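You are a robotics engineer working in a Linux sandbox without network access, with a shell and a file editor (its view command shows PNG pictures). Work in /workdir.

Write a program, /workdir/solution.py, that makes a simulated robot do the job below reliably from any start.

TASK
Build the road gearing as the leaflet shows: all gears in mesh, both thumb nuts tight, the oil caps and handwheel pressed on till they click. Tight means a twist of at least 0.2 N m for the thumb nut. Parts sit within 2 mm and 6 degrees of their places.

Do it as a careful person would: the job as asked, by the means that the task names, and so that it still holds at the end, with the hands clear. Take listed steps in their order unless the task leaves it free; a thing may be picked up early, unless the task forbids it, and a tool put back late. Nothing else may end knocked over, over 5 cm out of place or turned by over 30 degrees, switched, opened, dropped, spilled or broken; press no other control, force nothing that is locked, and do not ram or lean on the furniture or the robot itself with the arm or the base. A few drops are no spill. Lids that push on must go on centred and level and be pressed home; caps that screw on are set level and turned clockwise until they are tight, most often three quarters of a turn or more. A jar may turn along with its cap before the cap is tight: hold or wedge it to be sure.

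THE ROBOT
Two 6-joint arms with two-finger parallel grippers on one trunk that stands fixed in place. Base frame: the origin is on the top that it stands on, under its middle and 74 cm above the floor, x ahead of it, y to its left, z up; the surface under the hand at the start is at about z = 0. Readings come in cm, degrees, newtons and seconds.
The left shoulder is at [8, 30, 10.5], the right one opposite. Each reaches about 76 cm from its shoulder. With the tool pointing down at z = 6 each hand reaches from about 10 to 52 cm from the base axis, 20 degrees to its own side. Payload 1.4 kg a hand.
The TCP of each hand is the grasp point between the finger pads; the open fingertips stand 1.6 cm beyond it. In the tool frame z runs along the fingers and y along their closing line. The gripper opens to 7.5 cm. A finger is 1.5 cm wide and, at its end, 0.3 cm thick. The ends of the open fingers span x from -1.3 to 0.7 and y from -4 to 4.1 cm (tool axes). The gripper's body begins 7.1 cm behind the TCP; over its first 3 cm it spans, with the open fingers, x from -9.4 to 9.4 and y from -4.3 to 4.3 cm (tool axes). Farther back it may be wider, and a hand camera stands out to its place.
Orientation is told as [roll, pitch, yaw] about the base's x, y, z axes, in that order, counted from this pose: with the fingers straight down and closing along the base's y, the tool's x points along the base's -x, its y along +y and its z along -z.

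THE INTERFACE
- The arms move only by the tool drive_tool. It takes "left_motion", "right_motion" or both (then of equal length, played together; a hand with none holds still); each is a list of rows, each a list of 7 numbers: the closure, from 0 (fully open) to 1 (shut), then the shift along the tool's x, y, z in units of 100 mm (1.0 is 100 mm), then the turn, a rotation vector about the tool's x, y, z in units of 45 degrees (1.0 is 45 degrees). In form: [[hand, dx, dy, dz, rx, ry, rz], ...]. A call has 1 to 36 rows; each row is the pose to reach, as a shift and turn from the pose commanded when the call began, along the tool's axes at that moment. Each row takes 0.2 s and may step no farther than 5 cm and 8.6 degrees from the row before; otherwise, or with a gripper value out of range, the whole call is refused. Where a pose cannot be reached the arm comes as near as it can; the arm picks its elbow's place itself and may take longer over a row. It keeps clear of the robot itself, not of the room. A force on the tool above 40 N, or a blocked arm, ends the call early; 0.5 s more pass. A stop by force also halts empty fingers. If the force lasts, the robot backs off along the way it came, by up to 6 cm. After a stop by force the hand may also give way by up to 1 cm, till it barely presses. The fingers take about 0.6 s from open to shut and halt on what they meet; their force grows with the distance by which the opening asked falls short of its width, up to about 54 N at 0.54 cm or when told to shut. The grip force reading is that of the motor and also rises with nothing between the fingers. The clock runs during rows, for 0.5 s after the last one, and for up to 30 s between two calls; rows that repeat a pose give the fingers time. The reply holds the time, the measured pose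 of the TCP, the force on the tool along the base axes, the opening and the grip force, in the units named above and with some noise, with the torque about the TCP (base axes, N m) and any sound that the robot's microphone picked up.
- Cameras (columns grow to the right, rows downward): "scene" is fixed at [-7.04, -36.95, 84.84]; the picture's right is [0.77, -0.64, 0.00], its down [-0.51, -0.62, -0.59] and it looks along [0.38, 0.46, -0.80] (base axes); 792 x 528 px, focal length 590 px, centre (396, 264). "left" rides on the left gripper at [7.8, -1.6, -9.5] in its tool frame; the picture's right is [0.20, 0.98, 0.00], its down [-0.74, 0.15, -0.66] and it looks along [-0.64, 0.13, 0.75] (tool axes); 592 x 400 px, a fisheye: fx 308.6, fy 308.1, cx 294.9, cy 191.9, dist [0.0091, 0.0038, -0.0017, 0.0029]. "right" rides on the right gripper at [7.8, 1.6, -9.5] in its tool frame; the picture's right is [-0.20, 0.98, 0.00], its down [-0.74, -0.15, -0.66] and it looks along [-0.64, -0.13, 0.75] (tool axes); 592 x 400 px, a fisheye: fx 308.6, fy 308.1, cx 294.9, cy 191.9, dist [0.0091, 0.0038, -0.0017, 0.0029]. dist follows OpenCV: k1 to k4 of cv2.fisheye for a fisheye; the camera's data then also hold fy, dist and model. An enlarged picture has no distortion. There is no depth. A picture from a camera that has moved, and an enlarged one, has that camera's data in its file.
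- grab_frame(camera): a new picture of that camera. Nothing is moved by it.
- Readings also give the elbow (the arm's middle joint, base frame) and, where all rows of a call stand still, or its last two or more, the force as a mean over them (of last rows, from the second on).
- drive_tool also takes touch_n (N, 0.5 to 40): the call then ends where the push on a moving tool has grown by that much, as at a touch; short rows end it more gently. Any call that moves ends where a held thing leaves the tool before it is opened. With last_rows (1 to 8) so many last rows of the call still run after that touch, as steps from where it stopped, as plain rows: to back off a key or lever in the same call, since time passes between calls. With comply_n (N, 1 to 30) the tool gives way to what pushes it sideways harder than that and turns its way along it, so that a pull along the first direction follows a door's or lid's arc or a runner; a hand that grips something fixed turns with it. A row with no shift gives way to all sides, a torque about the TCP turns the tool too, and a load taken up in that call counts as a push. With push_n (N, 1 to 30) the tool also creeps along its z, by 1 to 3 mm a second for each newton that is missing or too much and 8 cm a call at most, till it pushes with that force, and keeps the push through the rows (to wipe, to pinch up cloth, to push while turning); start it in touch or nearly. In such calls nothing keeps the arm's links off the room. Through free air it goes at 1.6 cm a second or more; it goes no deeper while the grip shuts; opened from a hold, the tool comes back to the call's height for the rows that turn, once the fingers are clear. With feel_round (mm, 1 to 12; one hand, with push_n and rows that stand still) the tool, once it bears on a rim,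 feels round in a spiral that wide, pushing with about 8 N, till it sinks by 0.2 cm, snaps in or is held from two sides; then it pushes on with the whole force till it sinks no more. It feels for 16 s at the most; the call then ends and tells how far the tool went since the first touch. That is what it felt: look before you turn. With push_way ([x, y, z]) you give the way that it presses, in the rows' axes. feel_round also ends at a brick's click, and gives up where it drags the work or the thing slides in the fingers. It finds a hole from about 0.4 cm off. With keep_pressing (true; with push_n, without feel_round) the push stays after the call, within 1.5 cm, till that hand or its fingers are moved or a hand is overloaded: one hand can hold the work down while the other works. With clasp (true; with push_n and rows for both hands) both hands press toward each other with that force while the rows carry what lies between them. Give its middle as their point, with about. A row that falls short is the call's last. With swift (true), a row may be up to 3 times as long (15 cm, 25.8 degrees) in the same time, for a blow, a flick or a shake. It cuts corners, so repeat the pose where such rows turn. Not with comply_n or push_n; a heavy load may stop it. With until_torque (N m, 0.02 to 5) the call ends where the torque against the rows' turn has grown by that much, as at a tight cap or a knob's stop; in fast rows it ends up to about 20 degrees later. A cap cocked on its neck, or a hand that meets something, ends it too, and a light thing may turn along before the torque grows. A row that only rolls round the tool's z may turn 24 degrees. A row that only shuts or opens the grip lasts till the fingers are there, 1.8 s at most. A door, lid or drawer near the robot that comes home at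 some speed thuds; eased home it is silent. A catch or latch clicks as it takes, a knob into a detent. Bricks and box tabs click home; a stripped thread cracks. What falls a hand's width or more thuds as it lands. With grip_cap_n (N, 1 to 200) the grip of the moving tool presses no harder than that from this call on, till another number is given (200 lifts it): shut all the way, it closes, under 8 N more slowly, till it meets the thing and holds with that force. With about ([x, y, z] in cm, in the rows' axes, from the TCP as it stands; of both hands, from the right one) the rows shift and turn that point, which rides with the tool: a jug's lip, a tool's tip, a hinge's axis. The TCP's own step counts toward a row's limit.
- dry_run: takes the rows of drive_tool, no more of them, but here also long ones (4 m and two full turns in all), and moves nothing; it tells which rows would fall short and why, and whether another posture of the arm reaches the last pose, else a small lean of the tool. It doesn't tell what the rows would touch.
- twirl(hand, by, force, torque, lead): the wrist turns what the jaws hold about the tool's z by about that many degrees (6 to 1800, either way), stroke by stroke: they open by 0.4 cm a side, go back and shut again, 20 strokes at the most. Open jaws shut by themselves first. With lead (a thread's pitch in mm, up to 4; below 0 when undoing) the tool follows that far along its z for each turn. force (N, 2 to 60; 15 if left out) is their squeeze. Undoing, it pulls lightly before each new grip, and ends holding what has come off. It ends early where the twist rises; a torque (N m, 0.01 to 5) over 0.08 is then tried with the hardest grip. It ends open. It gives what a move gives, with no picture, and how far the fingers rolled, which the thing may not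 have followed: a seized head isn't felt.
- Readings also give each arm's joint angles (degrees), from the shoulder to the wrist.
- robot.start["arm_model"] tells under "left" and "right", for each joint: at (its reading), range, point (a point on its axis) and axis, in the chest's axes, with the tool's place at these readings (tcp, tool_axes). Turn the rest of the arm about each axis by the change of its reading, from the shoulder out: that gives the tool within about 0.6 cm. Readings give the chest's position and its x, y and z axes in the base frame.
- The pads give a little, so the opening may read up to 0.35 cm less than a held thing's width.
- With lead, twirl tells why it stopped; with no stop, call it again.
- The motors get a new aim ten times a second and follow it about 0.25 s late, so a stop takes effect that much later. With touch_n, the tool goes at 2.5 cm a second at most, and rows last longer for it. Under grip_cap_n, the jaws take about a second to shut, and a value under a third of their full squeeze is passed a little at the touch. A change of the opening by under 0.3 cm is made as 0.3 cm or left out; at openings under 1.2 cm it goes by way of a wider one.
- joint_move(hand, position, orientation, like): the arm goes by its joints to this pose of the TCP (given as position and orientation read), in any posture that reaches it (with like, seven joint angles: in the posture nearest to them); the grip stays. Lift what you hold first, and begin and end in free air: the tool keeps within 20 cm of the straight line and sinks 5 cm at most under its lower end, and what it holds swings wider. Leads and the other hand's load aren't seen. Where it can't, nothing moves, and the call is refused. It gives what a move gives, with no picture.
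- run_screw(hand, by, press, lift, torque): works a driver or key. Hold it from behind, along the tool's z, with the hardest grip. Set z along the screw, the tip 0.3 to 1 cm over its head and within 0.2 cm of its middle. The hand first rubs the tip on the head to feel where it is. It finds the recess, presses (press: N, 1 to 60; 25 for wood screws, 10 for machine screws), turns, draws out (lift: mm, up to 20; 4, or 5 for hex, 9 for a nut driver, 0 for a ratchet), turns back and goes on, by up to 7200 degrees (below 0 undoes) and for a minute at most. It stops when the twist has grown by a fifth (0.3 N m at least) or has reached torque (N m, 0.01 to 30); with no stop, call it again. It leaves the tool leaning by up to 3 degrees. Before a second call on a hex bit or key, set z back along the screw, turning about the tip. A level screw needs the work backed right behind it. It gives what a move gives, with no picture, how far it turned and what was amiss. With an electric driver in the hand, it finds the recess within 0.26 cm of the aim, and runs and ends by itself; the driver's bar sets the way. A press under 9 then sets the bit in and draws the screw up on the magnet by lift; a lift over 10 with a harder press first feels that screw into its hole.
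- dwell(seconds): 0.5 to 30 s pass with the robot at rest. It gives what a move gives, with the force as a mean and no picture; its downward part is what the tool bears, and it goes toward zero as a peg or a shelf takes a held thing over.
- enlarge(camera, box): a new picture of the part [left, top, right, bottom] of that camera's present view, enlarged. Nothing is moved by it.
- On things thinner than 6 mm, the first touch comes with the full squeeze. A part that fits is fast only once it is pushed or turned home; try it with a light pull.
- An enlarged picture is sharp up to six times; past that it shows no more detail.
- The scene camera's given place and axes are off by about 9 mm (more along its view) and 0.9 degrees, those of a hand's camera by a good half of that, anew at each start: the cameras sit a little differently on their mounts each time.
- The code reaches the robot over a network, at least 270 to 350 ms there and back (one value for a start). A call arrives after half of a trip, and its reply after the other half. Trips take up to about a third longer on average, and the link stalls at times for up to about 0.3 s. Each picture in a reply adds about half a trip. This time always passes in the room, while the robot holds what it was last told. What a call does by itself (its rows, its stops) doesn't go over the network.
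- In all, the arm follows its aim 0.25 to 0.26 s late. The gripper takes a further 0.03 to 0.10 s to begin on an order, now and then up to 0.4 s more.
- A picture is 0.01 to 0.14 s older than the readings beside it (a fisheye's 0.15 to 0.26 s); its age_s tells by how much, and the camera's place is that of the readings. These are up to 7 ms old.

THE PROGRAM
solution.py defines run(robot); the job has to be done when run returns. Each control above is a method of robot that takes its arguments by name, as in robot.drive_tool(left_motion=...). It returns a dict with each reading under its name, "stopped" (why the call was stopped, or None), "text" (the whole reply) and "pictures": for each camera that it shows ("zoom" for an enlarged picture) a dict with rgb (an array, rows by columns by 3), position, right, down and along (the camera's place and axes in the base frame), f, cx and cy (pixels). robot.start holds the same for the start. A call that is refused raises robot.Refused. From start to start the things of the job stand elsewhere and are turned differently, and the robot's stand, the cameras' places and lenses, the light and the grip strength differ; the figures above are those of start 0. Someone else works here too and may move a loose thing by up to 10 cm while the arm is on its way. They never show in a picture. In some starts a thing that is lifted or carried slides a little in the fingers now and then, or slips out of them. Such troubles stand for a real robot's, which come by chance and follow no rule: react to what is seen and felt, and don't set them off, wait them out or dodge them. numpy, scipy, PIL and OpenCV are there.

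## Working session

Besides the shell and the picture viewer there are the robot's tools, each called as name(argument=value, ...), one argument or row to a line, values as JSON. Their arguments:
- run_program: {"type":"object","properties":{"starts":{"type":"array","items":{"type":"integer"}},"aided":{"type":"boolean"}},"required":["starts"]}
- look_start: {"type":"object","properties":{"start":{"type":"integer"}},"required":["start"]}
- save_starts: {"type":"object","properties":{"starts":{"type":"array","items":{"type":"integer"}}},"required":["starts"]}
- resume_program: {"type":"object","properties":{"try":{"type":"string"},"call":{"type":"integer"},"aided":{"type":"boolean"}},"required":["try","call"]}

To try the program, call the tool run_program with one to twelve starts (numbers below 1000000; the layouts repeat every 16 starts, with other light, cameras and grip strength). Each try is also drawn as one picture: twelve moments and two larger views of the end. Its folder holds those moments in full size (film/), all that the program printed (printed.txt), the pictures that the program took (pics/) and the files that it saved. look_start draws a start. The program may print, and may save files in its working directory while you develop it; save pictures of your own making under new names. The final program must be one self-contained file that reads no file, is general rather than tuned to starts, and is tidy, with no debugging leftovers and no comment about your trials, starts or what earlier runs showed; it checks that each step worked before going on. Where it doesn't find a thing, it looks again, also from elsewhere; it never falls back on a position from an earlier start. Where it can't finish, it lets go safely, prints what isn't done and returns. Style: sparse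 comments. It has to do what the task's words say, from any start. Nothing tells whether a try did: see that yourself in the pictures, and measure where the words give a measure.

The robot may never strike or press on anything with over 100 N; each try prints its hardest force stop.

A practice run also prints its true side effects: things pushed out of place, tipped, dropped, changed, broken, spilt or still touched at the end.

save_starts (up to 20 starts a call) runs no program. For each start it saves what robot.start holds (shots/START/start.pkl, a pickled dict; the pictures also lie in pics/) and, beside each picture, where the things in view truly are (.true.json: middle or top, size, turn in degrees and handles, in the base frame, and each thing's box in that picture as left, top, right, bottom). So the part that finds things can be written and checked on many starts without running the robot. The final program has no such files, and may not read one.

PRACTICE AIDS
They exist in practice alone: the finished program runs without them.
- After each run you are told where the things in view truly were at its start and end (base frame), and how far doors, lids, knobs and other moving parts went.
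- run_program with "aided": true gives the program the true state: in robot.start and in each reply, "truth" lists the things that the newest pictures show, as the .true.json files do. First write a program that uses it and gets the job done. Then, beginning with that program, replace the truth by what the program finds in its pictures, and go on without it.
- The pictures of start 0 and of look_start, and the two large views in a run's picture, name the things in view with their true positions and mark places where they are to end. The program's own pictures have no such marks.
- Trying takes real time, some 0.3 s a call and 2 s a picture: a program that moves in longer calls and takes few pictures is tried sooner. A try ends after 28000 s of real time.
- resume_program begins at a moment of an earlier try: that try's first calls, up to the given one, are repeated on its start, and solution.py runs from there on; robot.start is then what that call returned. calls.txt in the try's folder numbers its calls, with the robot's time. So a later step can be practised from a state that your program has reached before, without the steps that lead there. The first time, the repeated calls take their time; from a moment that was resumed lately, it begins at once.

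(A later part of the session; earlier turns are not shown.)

```bash
cd /workdir; wc src/*.py; cat src/70_job.py
```

```text
   126    390   2977 src/10_math.py
    44    362   2062 src/20_kin.py
    96    554   4044 src/25_solid.py
   204   1326   9212 src/30_view.py
    52    317   2319 src/40_bed.py
   236   1908  13485 src/45_parts.py
   270   1595  13557 src/50_arm.py
   198   1335   9546 src/55_plan.py
    77    550   4374 src/57_chart.py
   310   2219  17378 src/58_bench.py
   191   1573  11799 src/59_stray.py
   824   5859  45825 src/60_hands.py
   355   2145  18250 src/70_job.py
    48    290   2138 src/base0.py
    62    341   2567 src/cam.py
    56    535   2937 src/kin0.py
  3149  21299 162470 total
# ---------------------------------------------------------------- the job

THREAD_START, THREAD_LEAD, TIGHT = 9.3, 0.125, 0.3
FINGERTIP = np.array([0.03, 0.0, TIP])


def leaflet_seats():
    """The seats in the leaflet's order."""
    return ([Seat(PINION, BUSH_Y[0], 2.06, 3.6)] + [Seat(AXLE, y, 2.0, 3.6) for y in BUSH_Y[1:]]
            + [Seat(SHORT, BUSH_Y[2], 3.6, 8.5), Seat(TALL, BUSH_Y[3], 3.6, 8.5)]
            + [Seat(kind, y, z, 8.5) for kind, y, z in zip((DOUBLE, DOUBLE, FINAL), BUSH_Y[1:], (3.6, 4.6, 5.6))]
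            + [Seat(PILLAR, y, 2.6, STUD_TOP) for y in STUD_Y] + [Seat(BRIDGE, 0.0, 7.8, 10.15)]
            + [Seat(NUT, y, THREAD_START, STUD_TOP) for y in STUD_Y]
            + [Seat(WHEEL, BUSH_Y[0], 9.3, 10.2)] + [Seat(CAP, y, 8.73, 9.28) for y in BUSH_Y[1:]])


def about_seat(seat, G, turn, z):
    """Tool poses for the grasp G on a seat's part, turned and at the height z."""
    return pose(spin(EZ, turn), np.multiply.outer(z, EZ) + seat.y * EY) @ G


class Job(Hands):
    """Builds the gearing seat by seat."""

    def __init__(self, robot):
        super().__init__(robot)
        self.seats, self.tooth = leaflet_seats(), 0.0

    def loose(self, kind):
        return [p for p in self.parts if p.kind is kind and not p.seat]

    def laden(self):
        return next((arm for arm in self.arms if arm.load), None)

    def complete(self, seat):
        troubles = 0
        for _ in range(40):
            try:
                if self.laden():
                    self.put_away(self.laden())
                elif seat.part is None:
                    self.advance(seat)
                elif seat.kind is NUT:
                    self.screw(seat)
                elif seat.kind in (WHEEL, CAP):
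                    self.press(seat)
                else:
                    seat.done = True
            except (Trouble, ValueError, self.robot.Refused) as why:
                log('TROUBLE', why, '' if isinstance(why, Trouble) else traceback.format_exc())
                troubles += 3 if seat.kind in self.missing() and 'found' in str(why) else 1
                self.recover(seat)
                if troubles >= 12:
                    raise Trouble(str(why)) from why
            if seat.done:
                for arm in self.arms:
                    arm.shunned, arm.caution = [], CAUTION
                return
        raise Trouble(f'the {seat.kind.name} could not be brought to its place')

    def advance(self, seat):
        """Makes one move toward filling a seat."""
        kind, parts, lost, self.lost = seat.kind, self.loose(seat.kind), self.lost, None
        unsure = [p for p in parts if (lies(kind, p.T) or p.tumbled) and not p.sure]
        if not parts and kind not in self.missing():
            self.tell_apart(kind)
        elif not parts or lost in self.missing():
            self.search(lost if parts else kind)
            if kind in self.missing() and not self.loose(kind):
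                raise Trouble(f'the {kind.name} is not to be found')
            for part in self.loose(kind):
                if np.allclose(part.T, seat.T):
                    self.confirm(self.active(), seat, part)
        elif unsure:
            self.inspect(unsure[0])
        else:
            plan = self.plan(parts, seat)
            if plan is None:
                self.forget(parts[0])
                raise Trouble(f'there is no way to take the {kind.name}')
            log('MOUNT' if plan.seat else 'RELAY', plan.part.kind.name, seat.y, plan.arm.name, 'cost', plan.cost, 'from', plan.part.centre, 'to', plan.goal if plan.goal is None else plan.goal[:3, 3], 'slant', np.arccos(-np.array([S[2, 2] for S in (plan.pick, plan.place) if S is not None]).clip(-1, 1)) / DEG, 't', self.robot.t)
            if not self.fetch(plan):
                return
            if plan.seat:
                self.insert(plan)
            elif plan.goal is not None:
                self.set_down(plan.arm, plan.goal, plan.place)

    def tell_apart(self, kind):
        """Looks which of its too many look-alikes is a part of this kind."""
        doubles = self.loose(RIVAL[kind])
        for double in doubles:
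            double.sure = False
            self.inspect(double)
            if self.loose(kind):
                return
        self.forget(doubles[-1])
        self.last_seen[kind] = self.last_seen[RIVAL[kind]]
        raise Trouble(f'the {kind.name} cannot be told from the {RIVAL[kind].name}')

    def insert(self, plan):
        """Puts the load into its seat."""
        arm, part, seat, like = plan.arm, plan.part, plan.seat, plan.place
        kind, up = seat.kind, seat.entry - seat.z
        points = [[0, y, 0] for y in STUD_Y] if kind is BRIDGE else [[0, 0, 0]]
        mate = (12 * (-np.pi / 2 - self.tooth) - np.pi) / 28 + np.pi / 2 if kind in (DOUBLE, FINAL) else None
        if kind is NUT:
            G = inv(seat.T) @ like
            start, end = self.stroke(arm, seat, G, (0.0, up + 1.5))
            like = about_seat(seat, G, start, seat.z)
        self.go(arm, arm.inverse(shifted(like, (up + 1.5) * EZ)))
        arm.clicked = False
        for attempt in range(10 if slanted(like) else 5):
            self.sight(arm)
            made_out = self.study_hold(arm)
            T = self.aimed(arm, seat.T, like, mate)
            if not made_out or arm.hold[2, 2] > 0.5 or not room(arm, arm.inverse(T)[None], self.solid(), arm.gap)[0] > -0.35:
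                raise Trouble(f'the {kind.name} has shifted too far in the fingers')
            if attempt > 1 and (slanted(like) or kind is BRIDGE):
                T = shifted(T, (0.12 if kind is BRIDGE else 0.06) * attempt ** 0.5 * ring(2.4 * attempt))
            if self.line_up(arm, shifted(T, (up + 0.35) * EZ), apply(arm.hold, points)):
                if self.start_thread(arm, seat, T, start - end, attempt) if kind is NUT else self.engage(arm, seat, T, attempt):
                    break
            arm.move(shifted(T, max(up + 0.9, (arm.T - T)[2, 3] + 0.5) * EZ), pace=1.0, learn=0)
        else:
            raise Trouble(f'the {kind.name} does not go on')
        self.let_go(arm, seat.T @ pose(spin(EZ, heading((arm.T @ arm.hold)[:3, 0]))), up + 1.5)
        self.confirm(arm, seat, part)
        seat.done = arm.clicked and kind in (WHEEL, CAP)

    def engage(self, arm, seat, T, attempt):
        """Lowers the load into its seat, wiggling it where it catches. True if it got there."""
        up = seat.entry - seat.z
        within = min(0.67 * up, 0.42)
        if slanted(T):
            off = self.peck(arm, shifted(T, up * EZ))
            if off[2] > -min(0.3 * up, 0.45) or norm(off[:2]) > 0.3 - 0.3 * off[2]:
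                return False
            T = shifted(T, off * [1, 1, 0])
        left = self.lower(arm, T, within)
        for k in range(4 if seat.kind is BRIDGE else 2):
            if within < left < up + 0.6:
                self.wiggle(arm, shifted(T, (left - 0.35) * EZ), 0.25 + 0.05 * attempt + 0.1 * k)
                left = self.lower(arm, T, within)
        if seat.kind is BRIDGE and -0.1 < left <= within:
            self.wiggle(arm, shifted(T, -0.3 * EZ), 0.1)
        if left <= within and up < 2:
            # The hand may also have sunk because the part gave way in the fingers.
            self.study_hold(arm)
            off = (arm.T @ arm.hold - seat.T)[:3, 3]
            return norm(off[:2]) < 0.5 and off[2] < within + 0.35
        return left <= within

    def peck(self, arm, T):
        """Pushes the load plumb down at T, where a slanted hand would else slide off. Gives how far from there it ends."""
        arm.sink(shifted(T, -0.2 * EZ), 0.25, learn=0)
        log('  touch', ((arm.T - T) @ arm.hold)[:3, 3], arm.get('contact_force'))
        arm.lean(arm.read_joints(arm.command), arm.hold[:3, 3], np.minimum(np.arange(1, 9) * 0.45, 2.7))
        log('  peck', ((arm.T - T) @ arm.hold)[:3, 3], arm.get('contact_force'))
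        return ((arm.T - T) @ arm.hold)[:3, 3]

    def confirm(self, arm, seat, part):
        """Looks whether a part sits in its seat. One that doesn't counts as loose again."""
        kind, seat.part, part.seat = seat.kind, None, None
        for again in (False, True):
            if again:
                arm = self.stand_over(part.centre, 24 if kind is BRIDGE else 16, shun=[(arm.T @ arm.mount())[:3, 3]])
            self.open_wide(arm)
            self.sight(arm)
            view = self.close_view(arm, kind, part.T, 1.5)
            blocked = self.blocker(view, part)
            fit = locate(view, kind, part.T, [0.2, 0.2, 1.0 if again else 0.6, 0, 0, 0], [0.08, 0.08, 0.5, 0.04, 0.04, 0.003], blocked)
            off, tilt = fit.T[:3, 3] - seat.T[:3, 3], angle_between(fit.T[:3, 2], EZ)
            note('placed', view, kind, fit)
            log('  placed', off, 'tilt', tilt / DEG, fit.score)
            if fit.score > kind.likely and norm(off[:2]) < 0.35 and (-0.9 if kind is NUT else -0.4) < off[2] < 0.35 and tilt * max(kind.extent, 4) < 0.45:
                break
        else:
            if fit.score <= kind.likely and kind.extent < 2:
                fit = locate(view, kind, part.T, [0.6, 0.6, 0.8, 0.45, 0.45, 0], [0.4, 0.4, 0.6, 0.3, 0.3, 0.003], blocked, effort=5000)
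                note('cocked', view, kind, fit)
            part.T, part.sure, part.tumbled = fit.T, False, part.tumbled or kind is BRIDGE
            if fit.score <= kind.likely:
                self.forget(part)
            raise Trouble(f'the {kind.name} is not in its place')
        seat.part, part.seat, part.tumbled = part, seat, False
        part.T = seat.T if kind is BRIDGE else seat.T @ pose(spin(EZ, heading(fit.T[:3, 0])), (kind is NUT) * off[2] * EZ)
        if kind in (PINION, DOUBLE):
            self.tooth = heading(fit.T[:3, 0]) + (tooth_phase(view, fit.T, kind, kind.wheels[1], blocked)[0] if kind is DOUBLE else 0)
        return arm, fit.T

    def stroke(self, arm, seat, G, lifts):
        """The turns between which an arm can go farthest round a nut with the grasp G, clockwise."""
        turns = around(72)
        poses = about_seat(seat, G, turns, np.full(72, seat.z - 0.7 * (seat.part is not None)))
        free = reach_costs(arm, poses, self.solid(seat.part), np.full(72, 3.7), lifts) < np.inf
        steady = np.abs(np.diff(arm.inverse(poses), axis=0, append=arm.inverse(poses[:1]))).max(1) < 20 * DEG
        runs = [np.cumprod(np.roll(free & np.roll(free, -1) & steady, -k)).sum() for k in range(72)]
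        if not max(runs):
            raise Trouble(f'the {arm.name} hand cannot turn the {seat.kind.name}')
        return turns[np.argmax(runs)] + min(max(runs), 48) * turns[1], turns[np.argmax(runs)]

    def start_thread(self, arm, seat, T, by, attempt):
        """Sets the nut on its stud and turns it. True if the thread then holds against a light pull."""
        G = inv(seat.T) @ T
        self.lower(arm, T, 0.0, (5,))
        if attempt:
            self.wiggle(arm, shifted(arm.T, -0.3 * EZ), 0.15 + 0.05 * attempt)
        z = (arm.T @ arm.hold)[2, 3]
        arm.trace(about_seat(seat, G, np.linspace(0, -by, 100), np.full(100, min(z, seat.z + 0.1) - 0.3)), pace=2, learn=0, rest=2)
        before = arm.T
        arm.move(shifted(before, 0.8 * EZ), pace=0.4, learn=0, rest=2)
        risen = (arm.T - before)[2, 3]
        log('  thread', z, (before @ arm.hold)[:3, 3] - seat.T[:3, 3], 'risen', risen, arm.get('contact_force'))
        if risen < 0.3:
            arm.move(before, pace=0.4, learn=0)
        else:
            arm.trace(about_seat(seat, G, np.linspace(-by, 0, 100), np.full(100, seat.entry + 0.8)), pace=2)
        return risen < 0.3

    def screw(self, seat):
        """Runs a nut down its stud stroke by stroke, and tightens it."""
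        part, grasps, options = seat.part, grasps_of(NUT), []
        for arm, k in itertools.product(self.arms, np.flatnonzero((np.abs(grasps.pitch) <= 24) & (grasps.cost == 0))):
            with contextlib.suppress(Trouble):
                start, end = self.stroke(arm, seat, grasps.G[k], (0.0, 0.7, 3.5))
                options.append((start - end - abs(grasps.pitch[k]) * 2 * DEG, arm, grasps.G[k], start, end))
        if not options:
            raise Trouble('no hand can turn the thumb nut')
        _, arm, G, start, end = max(options, key=lambda o: o[0])
        log('SCREW', arm.name, (start - end) / DEG, 'slant', np.arccos(min(-G[2, 2], 1)) / DEG, 't', self.robot.t)
        arm.opening = 3.7
        self.go(arm, arm.inverse(about_seat(seat, G, (start + end) / 2, part.T[2, 3] + 2.8)))
        self.sight(arm)
        z, middle, tight = part.T[2, 3], (start + end) / 2, False

        def swing(to, pace=2, sunk=0.0, **options):
            """Turns the tool about the stud. Gives why it stopped, if it did, and the turn that it has then."""
            def turn():
                return middle + wrap(heading((arm.T @ inv(G))[:3, 0]) - middle)
            return arm.trace(about_seat(seat, G, np.linspace(turn(), to, 100), np.full(100, z - sunk)), pace, **options), turn()
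        arm.move(about_seat(seat, G, middle, z), pace=1.0, touch_n=8)
        for _ in range(int(12 * 2 * np.pi / (start - end))):
            swing(start)
            arm.grip(0, 30)
            if abs(arm.gap - NUT.width(1)) > 0.4:
                break
            stopped, turn = swing(end, sunk=0.15, learn=0, until_torque=0.15, rest=2)
            z = max(z - THREAD_LEAD * (start - turn) / (2 * np.pi), 8.6)
            log('  stroke', (start - turn) / DEG, z, (arm.T @ inv(G))[:3, 3] - [0, seat.y, 0], 'F', arm.get('contact_force'), 'M', arm.get('moment'))
            arm.grip(3.7)
            if stopped:
                swing(middle + 15 * DEG)
                tight = self.tighten(arm, about_seat(seat, G, middle + 15 * DEG, z), seat)
            if tight:
                break
        arm.grip(3.7)
        arm.lift(3.0)
        part.T = pose(p=[0, seat.y, z])
        self.confirm(arm, seat, part)
        seat.done = tight and part.T[2, 3] < 8.85

    def tighten(self, arm, T, seat):
        """Twists a nut with the hardest grip from the tool pose T on. True if it takes the torque of a tight one."""
        def swing(a, b, **options):
            arm.trace(turned(T, seat.y * EY, EZ, -np.linspace(a, b, 30) * DEG), 0.3, learn=0, **options)
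        arm.grip(0, 200)
        peak = 0.0
        for turn in range(4, 36, 4):
            swing(turn - 4, turn, rest=3)
            peak = max(peak, arm.get('moment')[2])
            log('  tighten', arm.get('moment'), arm.get('finger_force'))
            if peak > TIGHT + 0.07:
                break
        swing(turn, turn - 2)
        arm.grip(3.7)
        return peak > TIGHT

    def press(self, seat):
        """Pushes a part home with the fingertips, harder and harder till it clicks."""
        part, options = seat.part, []
        A = grid(around(24), np.arange(-12, 13, 6) * DEG, np.array([-8, 0, 8]) * DEG)
        R = spin(EZ, A[:, 0]) @ spin(EY, A[:, 1]) @ spin(EX, A[:, 2]) @ DOWN
        poses = pose(R, apply(seat.T, seat.kind.height * EZ) - R @ FINGERTIP)
        for arm in self.arms:
            cost = reach_costs(arm, poses, self.solid(part), np.full(len(R), 0.5), (0.0, 2.5))
            for k in np.flatnonzero(cost < np.inf):
                q = arm.inverse(poses[k])
                strain = arm.strain(q, FINGERTIP, -30 * EZ)
                if arm.slack(q + strain) > 3 * DEG:
                    options.append((cost[k] + (norm(strain) + norm(A[k, 1:]) ** 2 / (8 * DEG)) / (8 * DEG), arm, poses[k]))
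        if not options:
            raise Trouble(f'no hand can press on the {seat.kind.name}')
        cost, arm, T = min(options, key=lambda o: o[0])
        log('PRESS', seat.kind.name, arm.name, cost, 't', self.robot.t)
        arm.opening = 3.0
        self.go(arm, arm.inverse(shifted(T, 2.5 * EZ)))
        self.sight(arm)
        arm.grip(0.5, 60)
        arm.approach(shifted(T, 0.5 * EZ), FINGERTIP, 0.08)
        arm.sink(shifted(T, -0.2 * EZ), 0.3, learn=0, rest=2)
        q, arm.clicked = arm.read_joints(arm.command), False
        for force in range(4, 37, 4):
            stopped = arm.lean(q, FINGERTIP, [force - 3, force - 2, force - 1, force, force, force])
            off = apply(arm.T, FINGERTIP) - apply(T, FINGERTIP)
            log('  lean', force, off, arm.get('contact_force'), arm.clicked)
            if stopped or arm.clicked or norm(off[:2]) > 0.5:
                break
        if not stopped:
            arm.lean(q, FINGERTIP, np.linspace(force, 0, 8))
        arm.move(shifted(T, 2.5 * EZ), learn=0)
        seat.presses += force == 36
        self.confirm(arm, seat, part)
        seat.done = arm.clicked or seat.presses == 2

    def recover(self, seat):
        """Gets the hands free and clear after a step that went wrong."""
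        for arm in self.arms:
            with contextlib.suppress(Trouble, ValueError, self.robot.Refused):
                part, arm.load = arm.load, None
                if part:
                    arm.grip(0)
                    part.T = arm.T @ arm.hold
                if part and arm.gap > arm.held_gap - 0.5:
                    arm.load = part
                elif arm.opening == 0:
                    arm.grip(arm.gap + 1.2)
                self.rise(arm)
                if arm.load:
                    continue
                if part and part.kind is seat.kind and norm(part.T[:2, 3] - seat.T[:2, 3]) < 1:
                    part.T = seat.T
                    self.confirm(arm, seat, part)
                elif part:
                    self.forget(part)

    def build(self):
        try:
            if self.cells is None:
                self.survey()
            for seat in self.seats:
                if not seat.done:
                    self.complete(seat)
        except (Trouble, ValueError, self.robot.Refused) as why:
            log('FAILED', traceback.format_exc())
            print(f'Stopped, as {why}. Not done:', ', '.join(seat.kind.name for seat in self.seats if not seat.done))
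        for arm in self.arms * 3:
            with contextlib.suppress(Trouble, ValueError, self.robot.Refused):
                if arm.load:
                    self.put_away(arm)
                self.park(arm)


def run(robot):
    Job(robot).build()
```

```bash
cd /workdir; cat runs/038_start5/log.txt | cut -c1-200 | head -60; cat resume.txt; cat exp/stop.py
```

```text
station [0.79, 0.52] [-0.01, 0.05, 0.15]
leaflet 38.56 [24.93, 0.35] -1.66
block 85.57 [7.54, -25.4] -0.08 0.62 shown 0.76
   #0 block
  bed 296 0.8
   #1 calibrate
  bed 349 0.93
   #2 calibrate
  bed 250 0.82
   #3 calibrate
  bed 278 0.87
   #4 calibrate
  bed 332 0.88
   #5 calibrate
  bed 314 0.9
   #6 calibrate
  bed 331 0.89
   #7 calibrate
calibrated left 7 True [-0.14, 0.51, -0.6, 4.27, -0.52, -1.09] [0.01, 0.04, -0.46] [1.53, -1.96, -0.52]
  bed 253 0.72
   #8 calibrate
  bed 74 0.24
   #9 calibrate
  bed 247 0.9
   #10 calibrate
  bed 328 0.87
   #11 calibrate
  bed 293 0.84
   #12 calibrate
  bed 276 0.89
   #13 calibrate
  bed 243 0.95
   #14 calibrate
  bed 173 0.62
   #15 calibrate
calibrated right 8 True [-0.54, 0.47, 0.79, 4.61, -1.45, 2.55] [-0.12, 0.37, 0.49] [1.63, -1.76, -0.36]
    guess oil cap lies 1.04 0.35 0.79
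    guess short spacer  0.96 0.37 0.77
    guess short spacer lies 0.96 0.24 0.5
    guess oil cap  0.96 0.41 0.6
    guess tall spacer lies 0.77 0.27 0.46
    guess tall spacer  0.69 0.24 0.5
  found oil cap [-7.1, 6.58, 0.86] 0.79
  found None [-6.75, 7.62, 0.0] 0.55
  found None [-9.38, -16.12, 0.0] 0.55
    guess tall spacer lies 0.97 0.36 0.64
    guess tall spacer  0.96 0.71 1.08
    guess oil cap  0.93 0.4 0.71
    guess short spacer  0.91 0.17 0.52
    guess oil cap lies 0.9 0.17 0.52
    guess short spacer lies 0.89 0.23 0.48
  found tall spacer [-3.54, 21.08, 1.0] 1.08
  found None [-2.88, 22.38, 0.0] 0.55
    guess thumb nut  1.12 0.71 1.17
    guess tall spacer  1.03 0.23 0.57
    guess tall spacer lies 1.02 0.22 0.5
    guess short spacer  0.85 0.24 0.56
  found thumb nut [-20.2, -14.99, 0.72] 1.17
  found None [-19.88, -14.12, 0.0] 0.55
    guess double gear  1.04 0.61 0.94
/workdir/runs/036_start239/state_14.pkl 1622 14.7 -13.5
/workdir/runs/036_start225/state_11.pkl 812 7.3 0


class Enough(BaseException): pass
def build(self):
    try: self.complete(next(s for s in self.seats if not s.done))
    except Trouble: log('GAVE UP', traceback.format_exc())
    for a in self.arms: self.park(a)
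Job.build = build; LIMIT[0] = 1500
```

```bash
cd /workdir; sed -n 1,430p src/60_hands.py
```

```text
# ---------------------------------------------------------------- moving about and looking

class Lookout(Bench):
    """Moves the arms clear of all things, and looks with their cameras."""

    def other(self, arm):
        return self.arms[arm is self.arms[0]]

    def stance(self, arm, swing=48, bends=(-12, 78, 62)):
        return np.array([np.sign(arm.root[1, 3]) * swing, *bends, 0, 0]) * DEG

    def park(self, arm):
        if np.abs(arm.q - self.stance(arm)).max() > 3 * DEG:
            self.go(arm, self.stance(arm), make_way=False)

    def go(self, arm, q, margin=1.3, make_way=True):
        other = self.other(arm)
        if make_way:
            self.park(other)
        stops = find_route(arm, q, self.solid() + arm_solid(other).widened(1.2), margin)
        arm.shunned.append(q)
        if stops is None:
            raise Trouble(f'there is no clear way for the {arm.name} arm')
        arm.travel(stops, 3.0 if arm.load else 4.0)
        arm.shunned.pop()

    @contextlib.contextmanager
    def arms_aside(self, rank=0):
        """Swings the parked arms to where they hide least from the scene camera, or to a stance of that rank."""
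        view = View(self.robot.start['pictures']['scene'])
        uv = view.project(grid(np.arange(2, 58, 2), np.arange(-46, 48, 2), [1]))
        for arm in self.arms:
            stances = [self.stance(arm, swing, bends) for bends in ((-12, 78, 62), (12, 52, 65)) for swing in (48, 22, 70, 90, 115)]
            hidden = [view.sample(uv, view.cover(arm_solid(arm, q).at(inv(arm.station))))[view.inside(uv)].mean() for q in stances]
            arm.travel([stances[np.argsort(hidden + 0.003 * np.arange(len(stances)))[rank]]])
        try:
            yield
        finally:
            for arm in self.arms:
                arm.travel([self.stance(arm)])

    def survey(self):
        """Gets to know the bench and the arms."""
        for arm in self.arms:
            arm.travel([arm.inverse(tool_pose(arm.T[:3, 3] + [-8, 0, 3], 0, -5 * DEG)), self.stance(arm)])
        for rank in (0, 2, 4, 6, 8, 1, 3):
            with self.arms_aside(rank):
                if self.find_station():
                    self.find_leaflet()
                    self.explore(self.scene_view(), self.scene_view)
                    break
        else:
            raise Trouble('the bed is not to be seen')
        self.set_fence(PINION.height)
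        for arm in self.arms:
            self.calibrate(arm)
        self.mind_each_other()
        for _ in range(3):
            if self.block is None:
                self.search(AXLE)
        self.look_round()
        self.set_fence(PINION.height)
        spots, doubtful = self.patches(['yellow', 'bright', 'grey', 'red']), self.surplus()
        self.parts = [p for p in self.parts if p not in doubtful]
        for target in itertools.takewhile(lambda _: self.missing(), itertools.chain([p.centre for p in doubtful], self.blind_spots())):
            self.explore_at(target)
        self.oddities = [P for P in spots if self.things().distance(P) > 1.5]
        self.set_fence()

    def mind_each_other(self):
        for arm, other in (self.arms, self.arms[::-1]):
            arm.beside = arm_solid(other, self.stance(other)).widened(1.5)

    def set_fence(self, height=0.0):
        """Keeps the arms over the area that the job's own things take up, and above that height."""
        station = self.arms[0].station
        P = apply(inv(station), [np.zeros(3), *(p.centre for p in self.parts)])
        far, left, right = max(P[:, 0].max() + 10, 66), max(P[:, 1].max() + 10, 55), min(P[:, 1].min() - 10, -55)
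        walls = [slab([far + 20, 0, 40], [20, 150, 40]), slab([40, left + 20, 11], [60, 20, 11]), slab([40, right - 20, 11], [60, 20, 11])]
        self.fence = Solid(walls + ([slab([40, 0, 0], [40, 60, height])] if height else [])).at(station)

    def calibrate(self, arm):
        """Looks at the bed from several postures to learn where the hand truly is."""
        s = scatter(4000)
        poses = tool_pose(s[:, :3] * [10.5, 22, 3.2] + [-2.5, 0, 16.7], s[:, 3] * np.pi, s[:, 4] * 35 * DEG)
        uv = arm.first.pixels(apply(inv(poses @ arm.mount()), grid([-4, 4], [-14, 0, 14], [PLATE[2]])))
        Q = arm.inverse(poses[(arm.first.inside(uv, 15) & (uv[..., 1] < 0.58 * arm.first.h)).sum(1) >= 5])
        Q = Q[arm.slack(Q) > 3 * DEG]
        Q = Q[(room(arm, Q, self.solid(), FULL_GAP) > 2.5) & (self_room(arm, Q, FULL_GAP) > 3)]
        tried, views = [], []
        while len(arm.sightings) < 7 and len(tried) < min(14, len(Q)):
            novelty = np.min([norm(Q - q) for q in tried], 0) if tried else -norm(Q - np.median(Q, 0))
            tried.append(Q[novelty.argmax()])
            with contextlib.suppress(Trouble):
                self.go(arm, tried[-1], 3.0)
                views.append(arm.picture())
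                arm.localise(views[-1])
                note('calibrate', views[-1])
        if len(arm.sightings) < 3:
            raise Trouble(f'the {arm.name} hand could not make out the bed')
        arm.sight_fingers(views)
        arm.calibrate()
        log('calibrated', arm.name, len(tried), arm.mount_seen is not None, arm.error[:6] / DEG, arm.error[6:9], arm.error[12:])

    def stand_over(self, target, distance, shun=()):
        """Brings a hand's camera to look down on the target; with shun, aslant and from elsewhere than these places."""
        A = grid(around(24), np.arange(-45, 46, 15) * DEG, np.arange(-30, 31, 15) * DEG, [1, 1.35])
        R, options = spin(EZ, A[:, 0]) @ spin(EY, A[:, 1]) @ spin(EX, A[:, 2]) @ DOWN, []
        for arm in self.arms:
            poses = pose(R, target) @ pose(p=-apply(arm.mount(), distance * A[:, 3:] * unit([0, -0.3, 1])))
            eye, Q = apply(poses, arm.mount()[:3, 3]), arm.inverse(poses)
            cost = reach_costs(arm, poses, self.solid().widened(1.0), np.full(len(R), FULL_GAP), (0.0, -1.0)) + 2 * A[:, 3]
            cost += 8 * (1 - unit(eye - target)[:, 2]) + 0.4 * np.abs(Q - arm.q).max(1) + 0.5 * (arm is not self.active())
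            for place in shun:
                cost += 5 * (norm(eye - place) < 0.5 * distance) + 4 * (unit(eye - target)[:, 2] > 0.96) / len(shun)
            options += [(cost[k], arm, Q[k]) for k in np.argsort(cost)[:4] if cost[k] < np.inf]
        for _, arm, q in sorted(options, key=lambda o: o[0]):
            with contextlib.suppress(Trouble):
                arm.opening = FULL_GAP
                self.go(arm, q)
                return arm
        raise Trouble('no hand can look there')

    def active(self):
        return max(self.arms, key=lambda arm: np.abs(arm.q - self.stance(arm)).max())

    def explore_at(self, target):
        """Explores the table round the target with a hand's camera."""
        def masked(view):
            if view is not None:
                limbs = Solid(arm_solid(arm).slabs[:2])
                view.hidden = view.cover(limbs + arm_solid(self.other(arm)) + sum(map(stand_solid, self.arms), Solid([])), 4)
                return arm.shade(view)
        with contextlib.suppress(Trouble):
            arm = self.stand_over(target, 25)
            view = masked(arm.picture())
            note('explore', view)
            self.explore(view, lambda X, margin: masked(arm.zoom(X.mean(0), norm(X - X.mean(0)).max() + margin)))

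    def blind_spots(self, near=None):
        """One by one, places where the table has still not been seen bare."""
        P = self.cells
        weight = self.in_range(P) * np.exp(-(norm(P) / 35) ** 2 if near is None else -norm(P - near) / 12)
        for _ in range(14):
            known = self.furniture + self.things() + sum(map(stand_solid, self.arms), Solid([]))
            unseen = swell(~self.bare & (known.distance(P + 0.2 * EZ, 1.0) > 0.3), -2) * weight
            hope = cv2.GaussianBlur(np.float32(np.sqrt(cv2.GaussianBlur(unseen, (0, 0), 6))), (0, 0), 8) * (unseen > 0)
            if hope.max() <= 0:
                return
            target = P.reshape(-1, 3)[hope.argmax()]
            weight = weight * np.where(norm(P - target) < 6, 0.02, 1)
            log('sweep', target, [kind.name for kind in self.missing()])
            yield target

    def look_round(self):
        """Explores the whole table anew with the scene camera."""
        for arm in self.arms:
            self.park(arm)
        self.bare = None
        with self.arms_aside():
            self.explore(self.scene_view(), self.scene_view)

    def patches(self, colours):
        """The places where the last chart shows these colours."""
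        return [self.landing(self.charted.view.T[:3, 3], (X.min(0) + X.max(0)) / 2) for X in self.charted.blobs(colours)]

    def search(self, kind):
        """Looks for a kind of part that is not where it was thought to be, first round that place."""
        near, budget = self.last_seen.get(kind), 10
        for target in itertools.chain([] if near is None else [near], [None], self.blind_spots(near)):
            known, self.charted = list(self.parts), None
            if target is None:
                self.look_round()
            else:
                self.explore_at(target)
            doubtful = [p for p in self.parts if p not in known or p in self.surplus()]
            for spot in itertools.islice(self.suspects(kind, doubtful, near), min(budget, 6 if target is None else 2)):
                budget -= 1
                if self.examine(kind, spot, [p for p in doubtful if norm(p.centre - spot) < 4]):
                    return
            if kind not in self.missing():
                return

    def suspects(self, kind, doubtful, near):
        """One by one, the places not yet examined where a part may lie that was last seen near, or never."""
        if self.block is None or self.charted is None:
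            return
        spots = self.patches(kind.colours + ['bright'] * (kind not in (WHEEL, BRIDGE)))
        if near is None or kind is BRIDGE:
            spots.sort(key=lambda P: norm(P) + 30 * (self.furniture.distance(P) < 1))
        else:
            spots += [self.landing(P + 30 * EZ, P) for P in [near, *grid([0], [-10, 0, 10], [0])][:1 if self.charted.view.arm else 4]]
            spots.sort(key=lambda P: norm((P - near)[:2]) + 30 * any(norm(P - old) < 2 for old in self.oddities))
        alike = sorted((p for p in doubtful if set(p.kind.colours) & set(kind.colours)), key=lambda p: p.kind is not kind)
        for spot in [p.centre for p in alike] + spots:
            if all(norm(spot - P) > 3.5 for P in self.combed.setdefault(kind, [])):
                self.combed[kind].append(spot)
                yield spot

    def examine(self, kind, target, guesses):
        """Looks for a part round the target from three sides. If it is there, however it lies, it replaces the guesses."""
        views = []
        for _ in range(3):
            with contextlib.suppress(Trouble):
                arm = self.stand_over(target, min(16 + kind.extent, 26), [view.T[:3, 3] for view in views])
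                self.sight(arm)
                views.append(arm.shade(self.close_view(arm, kind, pose(p=target - kind.middle), 5)))
        known, self.parts = self.parts, [p for p in self.parts if p not in guesses]
        hunt = Hunt(self, views, kind, target, 5, self.homes.get(kind, ()))
        found = hunt.findings([p.T for p in guesses if p.kind is kind]) if views else []
        merit, T = found[0] if found else (0, np.eye(4))
        [note('hunt', view, kind, Fit(T, None, 0, 0, merit)) for view in views]
        if merit < 0.66 or self.was_refuted(kind, T) and merit < 0.85:
            log('EXAMINE', kind.name, target, 'nothing', merit)
            self.parts = known
            return False
        T, level = hunt.settled(T)
        log('EXAMINE', kind.name, target, 'found', merit, apply(T, kind.middle), 'tilt', np.arccos(T[2, 2].clip(-1, 1)) / DEG, level)
        self.parts += [p for p in guesses if p.kind is not kind and kind.solid.at(T).distance(p.centre) > 0.7]
        self.parts.append(Part(kind, T, sure=True, tumbled=not level))
        self.combed[kind] = []
        return True

    def sight(self, arm):
        """Corrects the arm's pose by the bed, and by the bridge too once that is mounted."""
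        view = arm.shade(arm.picture())
        bridge, hand = next((p for p in self.parts if p.kind is BRIDGE and p.seat), None), view.hidden
        if bridge:
            view.hidden = hand | view.cover(self.things(), 2)
        doubt = arm.localise(view) + np.diag([0.04] * 3 + [0.002] * 3) ** 2
        if bridge:
            view.hidden = hand
            fit = refine(view, bridge.T, view.T, doubt, outline_of(BRIDGE, view, self.blocker(view, bridge)), [4, 3, 2, 1.5], noise=0.7)
            log('  bridge', fit.count, fit.support)
            if fit.count > 30 and fit.support > 0.4:
                arm.seen_at(view, bridge.T @ inv(fit.T) @ view.T)
        log('  sight', arm.fix[:3, 3], rotvec(arm.fix[:3, :3]) / DEG)
        note('sight', view)

    def close_view(self, arm, kind, T, margin):
        view = arm.picture() if kind is BRIDGE else arm.zoom(apply(T, kind.middle), kind.extent + margin)
        if view is None:
            raise Trouble(f'the {kind.name} is out of view')
        return view

    def recheck(self, arm, part, unsure=False):
        """Measures a loose part from close by; one that isn't there is forgotten."""
        view = self.close_view(arm, part.kind, part.T, 2.5)
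        kinds = [part.kind] + [RIVAL[k] for k in [part.kind] if k in RIVAL and not part.sure]
        blocked = self.blocker(view, part)
        fits = [self.fit_loose(view, kind, part.T, (1.0, 0.35), blocked, unsure) for kind in kinds]
        best = int(np.argmax([fit.score - 0.03 * k for k, fit in enumerate(fits)]))
        kind, fit = kinds[best], fits[best]
        if kind is not BRIDGE and (part.tumbled or fit.score < 0.45):
            aslant = self.fit_tumbled(view, kind, part.T, blocked)
            log('  aslant', aslant.score, angle_between(aslant.T[:3, 2], part.T[:3, 2]) / DEG)
            if part.tumbled or aslant.score > max(fit.score + 0.12, 0.45):
                fit, part.tumbled = aslant, True
        T = fit.T
        note('look', view, kind, fit)
        log('  look', [fit.score for fit in fits], apply(T, kind.middle) - part.centre)
        if fit.score < (0.3 if self.was_refuted(kind, T) else kind.likely):
            self.refuted.append(Part(part.kind, part.T))
            self.forget(part)
            raise Trouble(f'the {kind.name} is not where it was')
        if not is_long(kind, T) and not part.tumbled:
            # The part rests at a known height, so it is the hand that is too high or low.
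            slip = (part.T - T)[2, 3] * EZ
            T = shifted(T, slip)
            arm.seen_at(view, shifted(view.T, slip))
        part.kind, part.T, part.sure = kind, T, part.sure or not part.tumbled
        return view

    def forget(self, part):
        self.parts.remove(part)
        self.last_seen[part.kind], self.lost = part.centre * [1, 1, 0], part.kind

    def inspect(self, part):
        """Looks at a loose part from above, where it shows how it lies."""
        if part.tumbled:
            if not self.examine(part.kind, part.centre, [part]):
                self.forget(part)
            return
        arm = self.stand_over(part.centre, 24 if part.kind is BRIDGE else 16)
        view = self.recheck(arm, part, True)
        if part.kind.extent > 3:
            part.T = touch_down(part.kind, part.T, view.T[:3, 3] - part.centre, self.ground(part))


# ---------------------------------------------------------------- taking and putting

@dataclass
class Way:
    """How an arm can hold a part at pose T: for each grasp a cost and the tool's pose."""
    arm: Arm
    T: np.ndarray
    cost: np.ndarray
    poses: np.ndarray
    spare: float


@dataclass
class Plan:
    """One grasp that takes a part from the pose start to goal: a seat's, a spare place on the table, or None for the other hand."""
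    arm: Arm
    part: Part
    start: np.ndarray
    goal: np.ndarray
    width: float
    pick: np.ndarray
    place: np.ndarray
    cost: float
    hold: np.ndarray
    opening: float
    seat: Seat = None


def slanted(T):
    return T[2, 2] > -np.cos(32 * DEG)


def hover_lift(kind, T, poses, least):
    return np.maximum(apply(T, kind.skin)[:, 2].max() + 1.4 - apply(poses, TIP * EZ)[..., 2], least)


def equivalents(kind, T):
    """The same pose with the upper end on top (either, if it lies) and x in the plumb plane through the axis."""
    if kind is BRIDGE:
        return [T]
    ends = [T, T @ pose(spin(EX, np.pi), kind.height * EZ)][:1 + kind.two_ended]
    if not lies(kind, T):
        return [max(ends, key=lambda S: S[2, 2])]
    across = [unit(np.cross(EZ, S[:3, 2])) for S in ends]
    return [pose(np.stack([np.cross(y, S[:3, 2]), y, S[:3, 2]], 1), S[:3, 3]) for S, y in zip(ends, across)]


def carried_over(kind, before, after, T):
    """A tool pose moved along with a part."""
    if kind is BRIDGE:
        return after @ inv(before) @ T
    a, b = before[:3, 2], after[:3, 2]
    return pose(aligning(a, b * np.sign(a @ b)), apply(after, kind.middle)) @ pose(p=-apply(before, kind.middle)) @ T


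def way_to_hold(arm, kind, T, solid, least_lift, spare, wanted=True):
    grasps = grasps_of(kind)
    poses = T @ (np.eye(4)[None] if kind is BRIDGE else SPINS)[None] @ grasps.G[:, None]
    usable = (np.abs(poses[..., 2, 1]) < (0.55 if kind is BRIDGE else 0.16)) & (poses[..., 2, 2] < 0.1) & np.reshape(wanted, (-1, 1))
    P, costs = poses[usable], np.full(usable.shape, np.inf)
    lift = hover_lift(kind, T, P, least_lift)
    gaps = np.broadcast_to(np.minimum(grasps.width[:, None] + spare, FULL_GAP), usable.shape)[usable]
    slant = np.minimum((np.arccos(-P[:, 2, 2].clip(-1, 1)) / (35 * DEG)) ** 2, 2.5)
    costs[usable] = reach_costs(arm, P, solid, gaps, (0.0, lift, lift / 2)) + slant + 4 * np.abs(P[:, 2, 1]) * (kind is not BRIDGE)
    return Way(arm, T, costs.min(1), poses[np.arange(len(poses)), costs.argmin(1)], spare)


def odd_grasps(kind, T, spare):
    """Tool poses strewn widely over a part at T. With each: how the shut fingers hold it, the width, the opening and a cost."""
    strewn = bar_grasps if kind is BRIDGE else rim_grasps if kind in (DOUBLE, FINAL) and T[2, 2] < 0.3 else round_grasps
    poses, holds, widths, leeway, costs = strewn(kind, T)
    openings = np.minimum(np.round((widths + spare + leeway) * 5) / 5, FULL_GAP)
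    for opening in np.unique(openings):
        some, hand = np.flatnonzero(openings == opening), balls(opening)
        costs[some[(kind.solid.at(T).distance(apply(poses[some], hand[:, :3]), 4.0) - hand[:, 3]).min(1) < 0.03]] = np.inf
    return (a[costs < np.inf] for a in (poses, holds, widths, openings, costs))


def round_grasps(kind, T):
    s, level = scatter(12000), abs(T[2, 2]) < 0.15
    grips = [max(kind.drums)[1] + 0.2] if upside_down(kind, T) and not kind.wheels else kind.grips
    point = apply(T, np.resize(grips, len(s))[:, None] * EZ)
    widths = np.resize([kind.width(z) for z in grips], len(s))
    yaw, askew, endwise = s[:, 0] * np.pi, 0 * widths, (s[:, 5] > 0.5) & level & (kind.height < FULL_GAP - 0.9)
    if lies(kind, T):
        askew = s[:, 6] * 32 * DEG * (kind is CAP) * ~endwise
        yaw = heading(T[:3, 2]) + np.pi * (s[:, 0] > 0) + askew + np.pi / 2 * endwise
        point[endwise], widths[endwise] = apply(T, kind.middle), kind.height
    roll, pitch = s[:, 1] * np.where(lies(kind, T) & ~endwise, 20, 7 if kind.extent < 2 else 3) * DEG, (50 * s[:, 2] - 8) * DEG
    R = spin(EZ, yaw) @ spin(EX, roll) @ spin(EY, pitch) @ DOWN
    poses = pose(R, point) @ pose(p=-PAD - np.stack([0.3 * s[:, 3] * ~(endwise & (kind is CAP)), 0 * yaw, 0.2 + 0.2 * s[:, 4]], 1))
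    holds = inv(poses) @ pose(spin(EZ, askew), point) @ pose(p=-point) @ T
    costs = (pitch / (35 * DEG)) ** 2 + 4 * np.abs(roll) + 2 * np.abs(askew) + endwise + np.abs(s[:, 3]) * 0.5 + 0.7 * s[:, 4]
    costs += 12 * np.abs(holds[:, 1, 2]) * ~endwise
    if kind is CAP and upside_down(kind, T):
        costs += 25 * np.arccos(-holds[:, 2, 2].clip(-1, 1)) + 20 * np.abs(roll)
    return poses, holds, widths, 1.1 * np.abs(askew), costs


def rim_grasps(kind, T):
    """Grasps on a gear's large wheel by its faces. The shutting fingers tip the gear their way."""
    s = scatter(20000)
    point, spins = np.array([3.25, 0, 0.45]), pose(spin(EZ, s[:, 0] * np.pi))
    R = spin(EY, np.pi / 2) @ spin(EZ, np.where(s[:, 1] > 0, 1, -1) * np.pi / 2) @ DOWN
    G, askew = pose(R, point) @ pose(p=-PAD - 0.2 * s[:, 2:3] * EZ), s[:, 3] * 30 * DEG
    poses = T @ spins @ turned(G, point, EY, askew)
    costs = (np.arccos(-poses[:, 2, 2].clip(-1, 1)) / (35 * DEG)) ** 2 + 8 * np.abs(askew) + s[:, 2]
    return (a[poses[:, 2, 2] < -0.3] for a in (poses, inv(spins @ G), 0.9 + 0 * askew, 0.2 + 1.5 * np.abs(askew), costs))


def bar_grasps(kind, T):
    """Grasps on the bridge from all four sides: by its edges, or by its faces where no boss is in the way."""
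    s = scatter(20000)
    side, y = np.floor(2 * s[:, 0] + 2), 0.5 + 8 * s[:, 1] ** 3
    by_faces, point = side % 2 == 1, y[:, None] * EY + 0.4 * EZ
    R = spin(EY, side * np.pi / 2) @ spin(EZ, np.where(s[:, 5] > 0, 1, -1) * np.pi / 2) @ spin(EY, s[:, 2] * 25 * DEG) @ DOWN
    G = pose(R, point) @ pose(p=-PAD - (0.25 + 0.25 * by_faces + 0.3 * s[:, 4])[:, None] * EZ)
    askew = s[:, 6] * np.where(by_faces, 30, 10) * DEG
    poses, hand = T @ turned(G, point, EY, askew), balls(1.1)
    costs = (np.arccos(-poses[:, 2, 2].clip(-1, 1)) / (35 * DEG)) ** 2 + np.abs(y) / 2 + 3 * np.abs(askew) + np.abs(s[:, 2]) + 0.5 * s[:, 4] * ~by_faces
    some = np.flatnonzero(by_faces & (poses[:, 2, 2] < -0.6))
    costs[some[(kind.solid.distance(apply(G[some], hand[:, :3]), 4.0) - hand[:, 3]).min(1) < 0.1]] = np.inf
    leeway = np.abs(askew) + np.abs(poses[:, 2, 1]) + 0.4 * by_faces
    return (a[poses[:, 2, 2] < -0.6] for a in (poses, inv(G), np.where(by_faces, 0.8, 2.4), leeway, costs))


def to_pass_on(part, hold):
    """Whether it takes the other hand to get a part that is held so the right way up."""
    kind = part.kind
    return part.moves < 5 and not kind.two_ended and kind is not CAP and (hold[2, 2] > 0.5 or kind.extent > 3 and abs(hold[1, 2]) > 0.7)


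def counter_grasps(arm):
    """The other hand's grasps on an arm's load, in the part's frame, that keep farthest from the fingers on it; and the width held."""
    kind = arm.load.kind
    grasps, fingers = grasps_of(kind), np.concatenate([balls(arm.gap), balls(min(arm.gap + 1.6, FULL_GAP))])
    plain = grasps.G[(np.abs(grasps.pitch) <= 12) & (grasps.cost < grasps.cost.min() + 0.5)]
    G = ((pose(p=np.outer([-4.5, 4.5], EY)) if kind is BRIDGE else SPINS)[:, None] @ plain).reshape(-1, 4, 4)
    width = grasps.width[grasps.cost.argmin()]
    hand = np.concatenate([balls(width), balls(min(width + 1.8, FULL_GAP))])
    apart = np.array([(norm(apply(arm.hold @ g, hand[:, None, :3]) - fingers[:, :3]) - hand[:, 3:] - fingers[:, 3]).min() for g in G])
```

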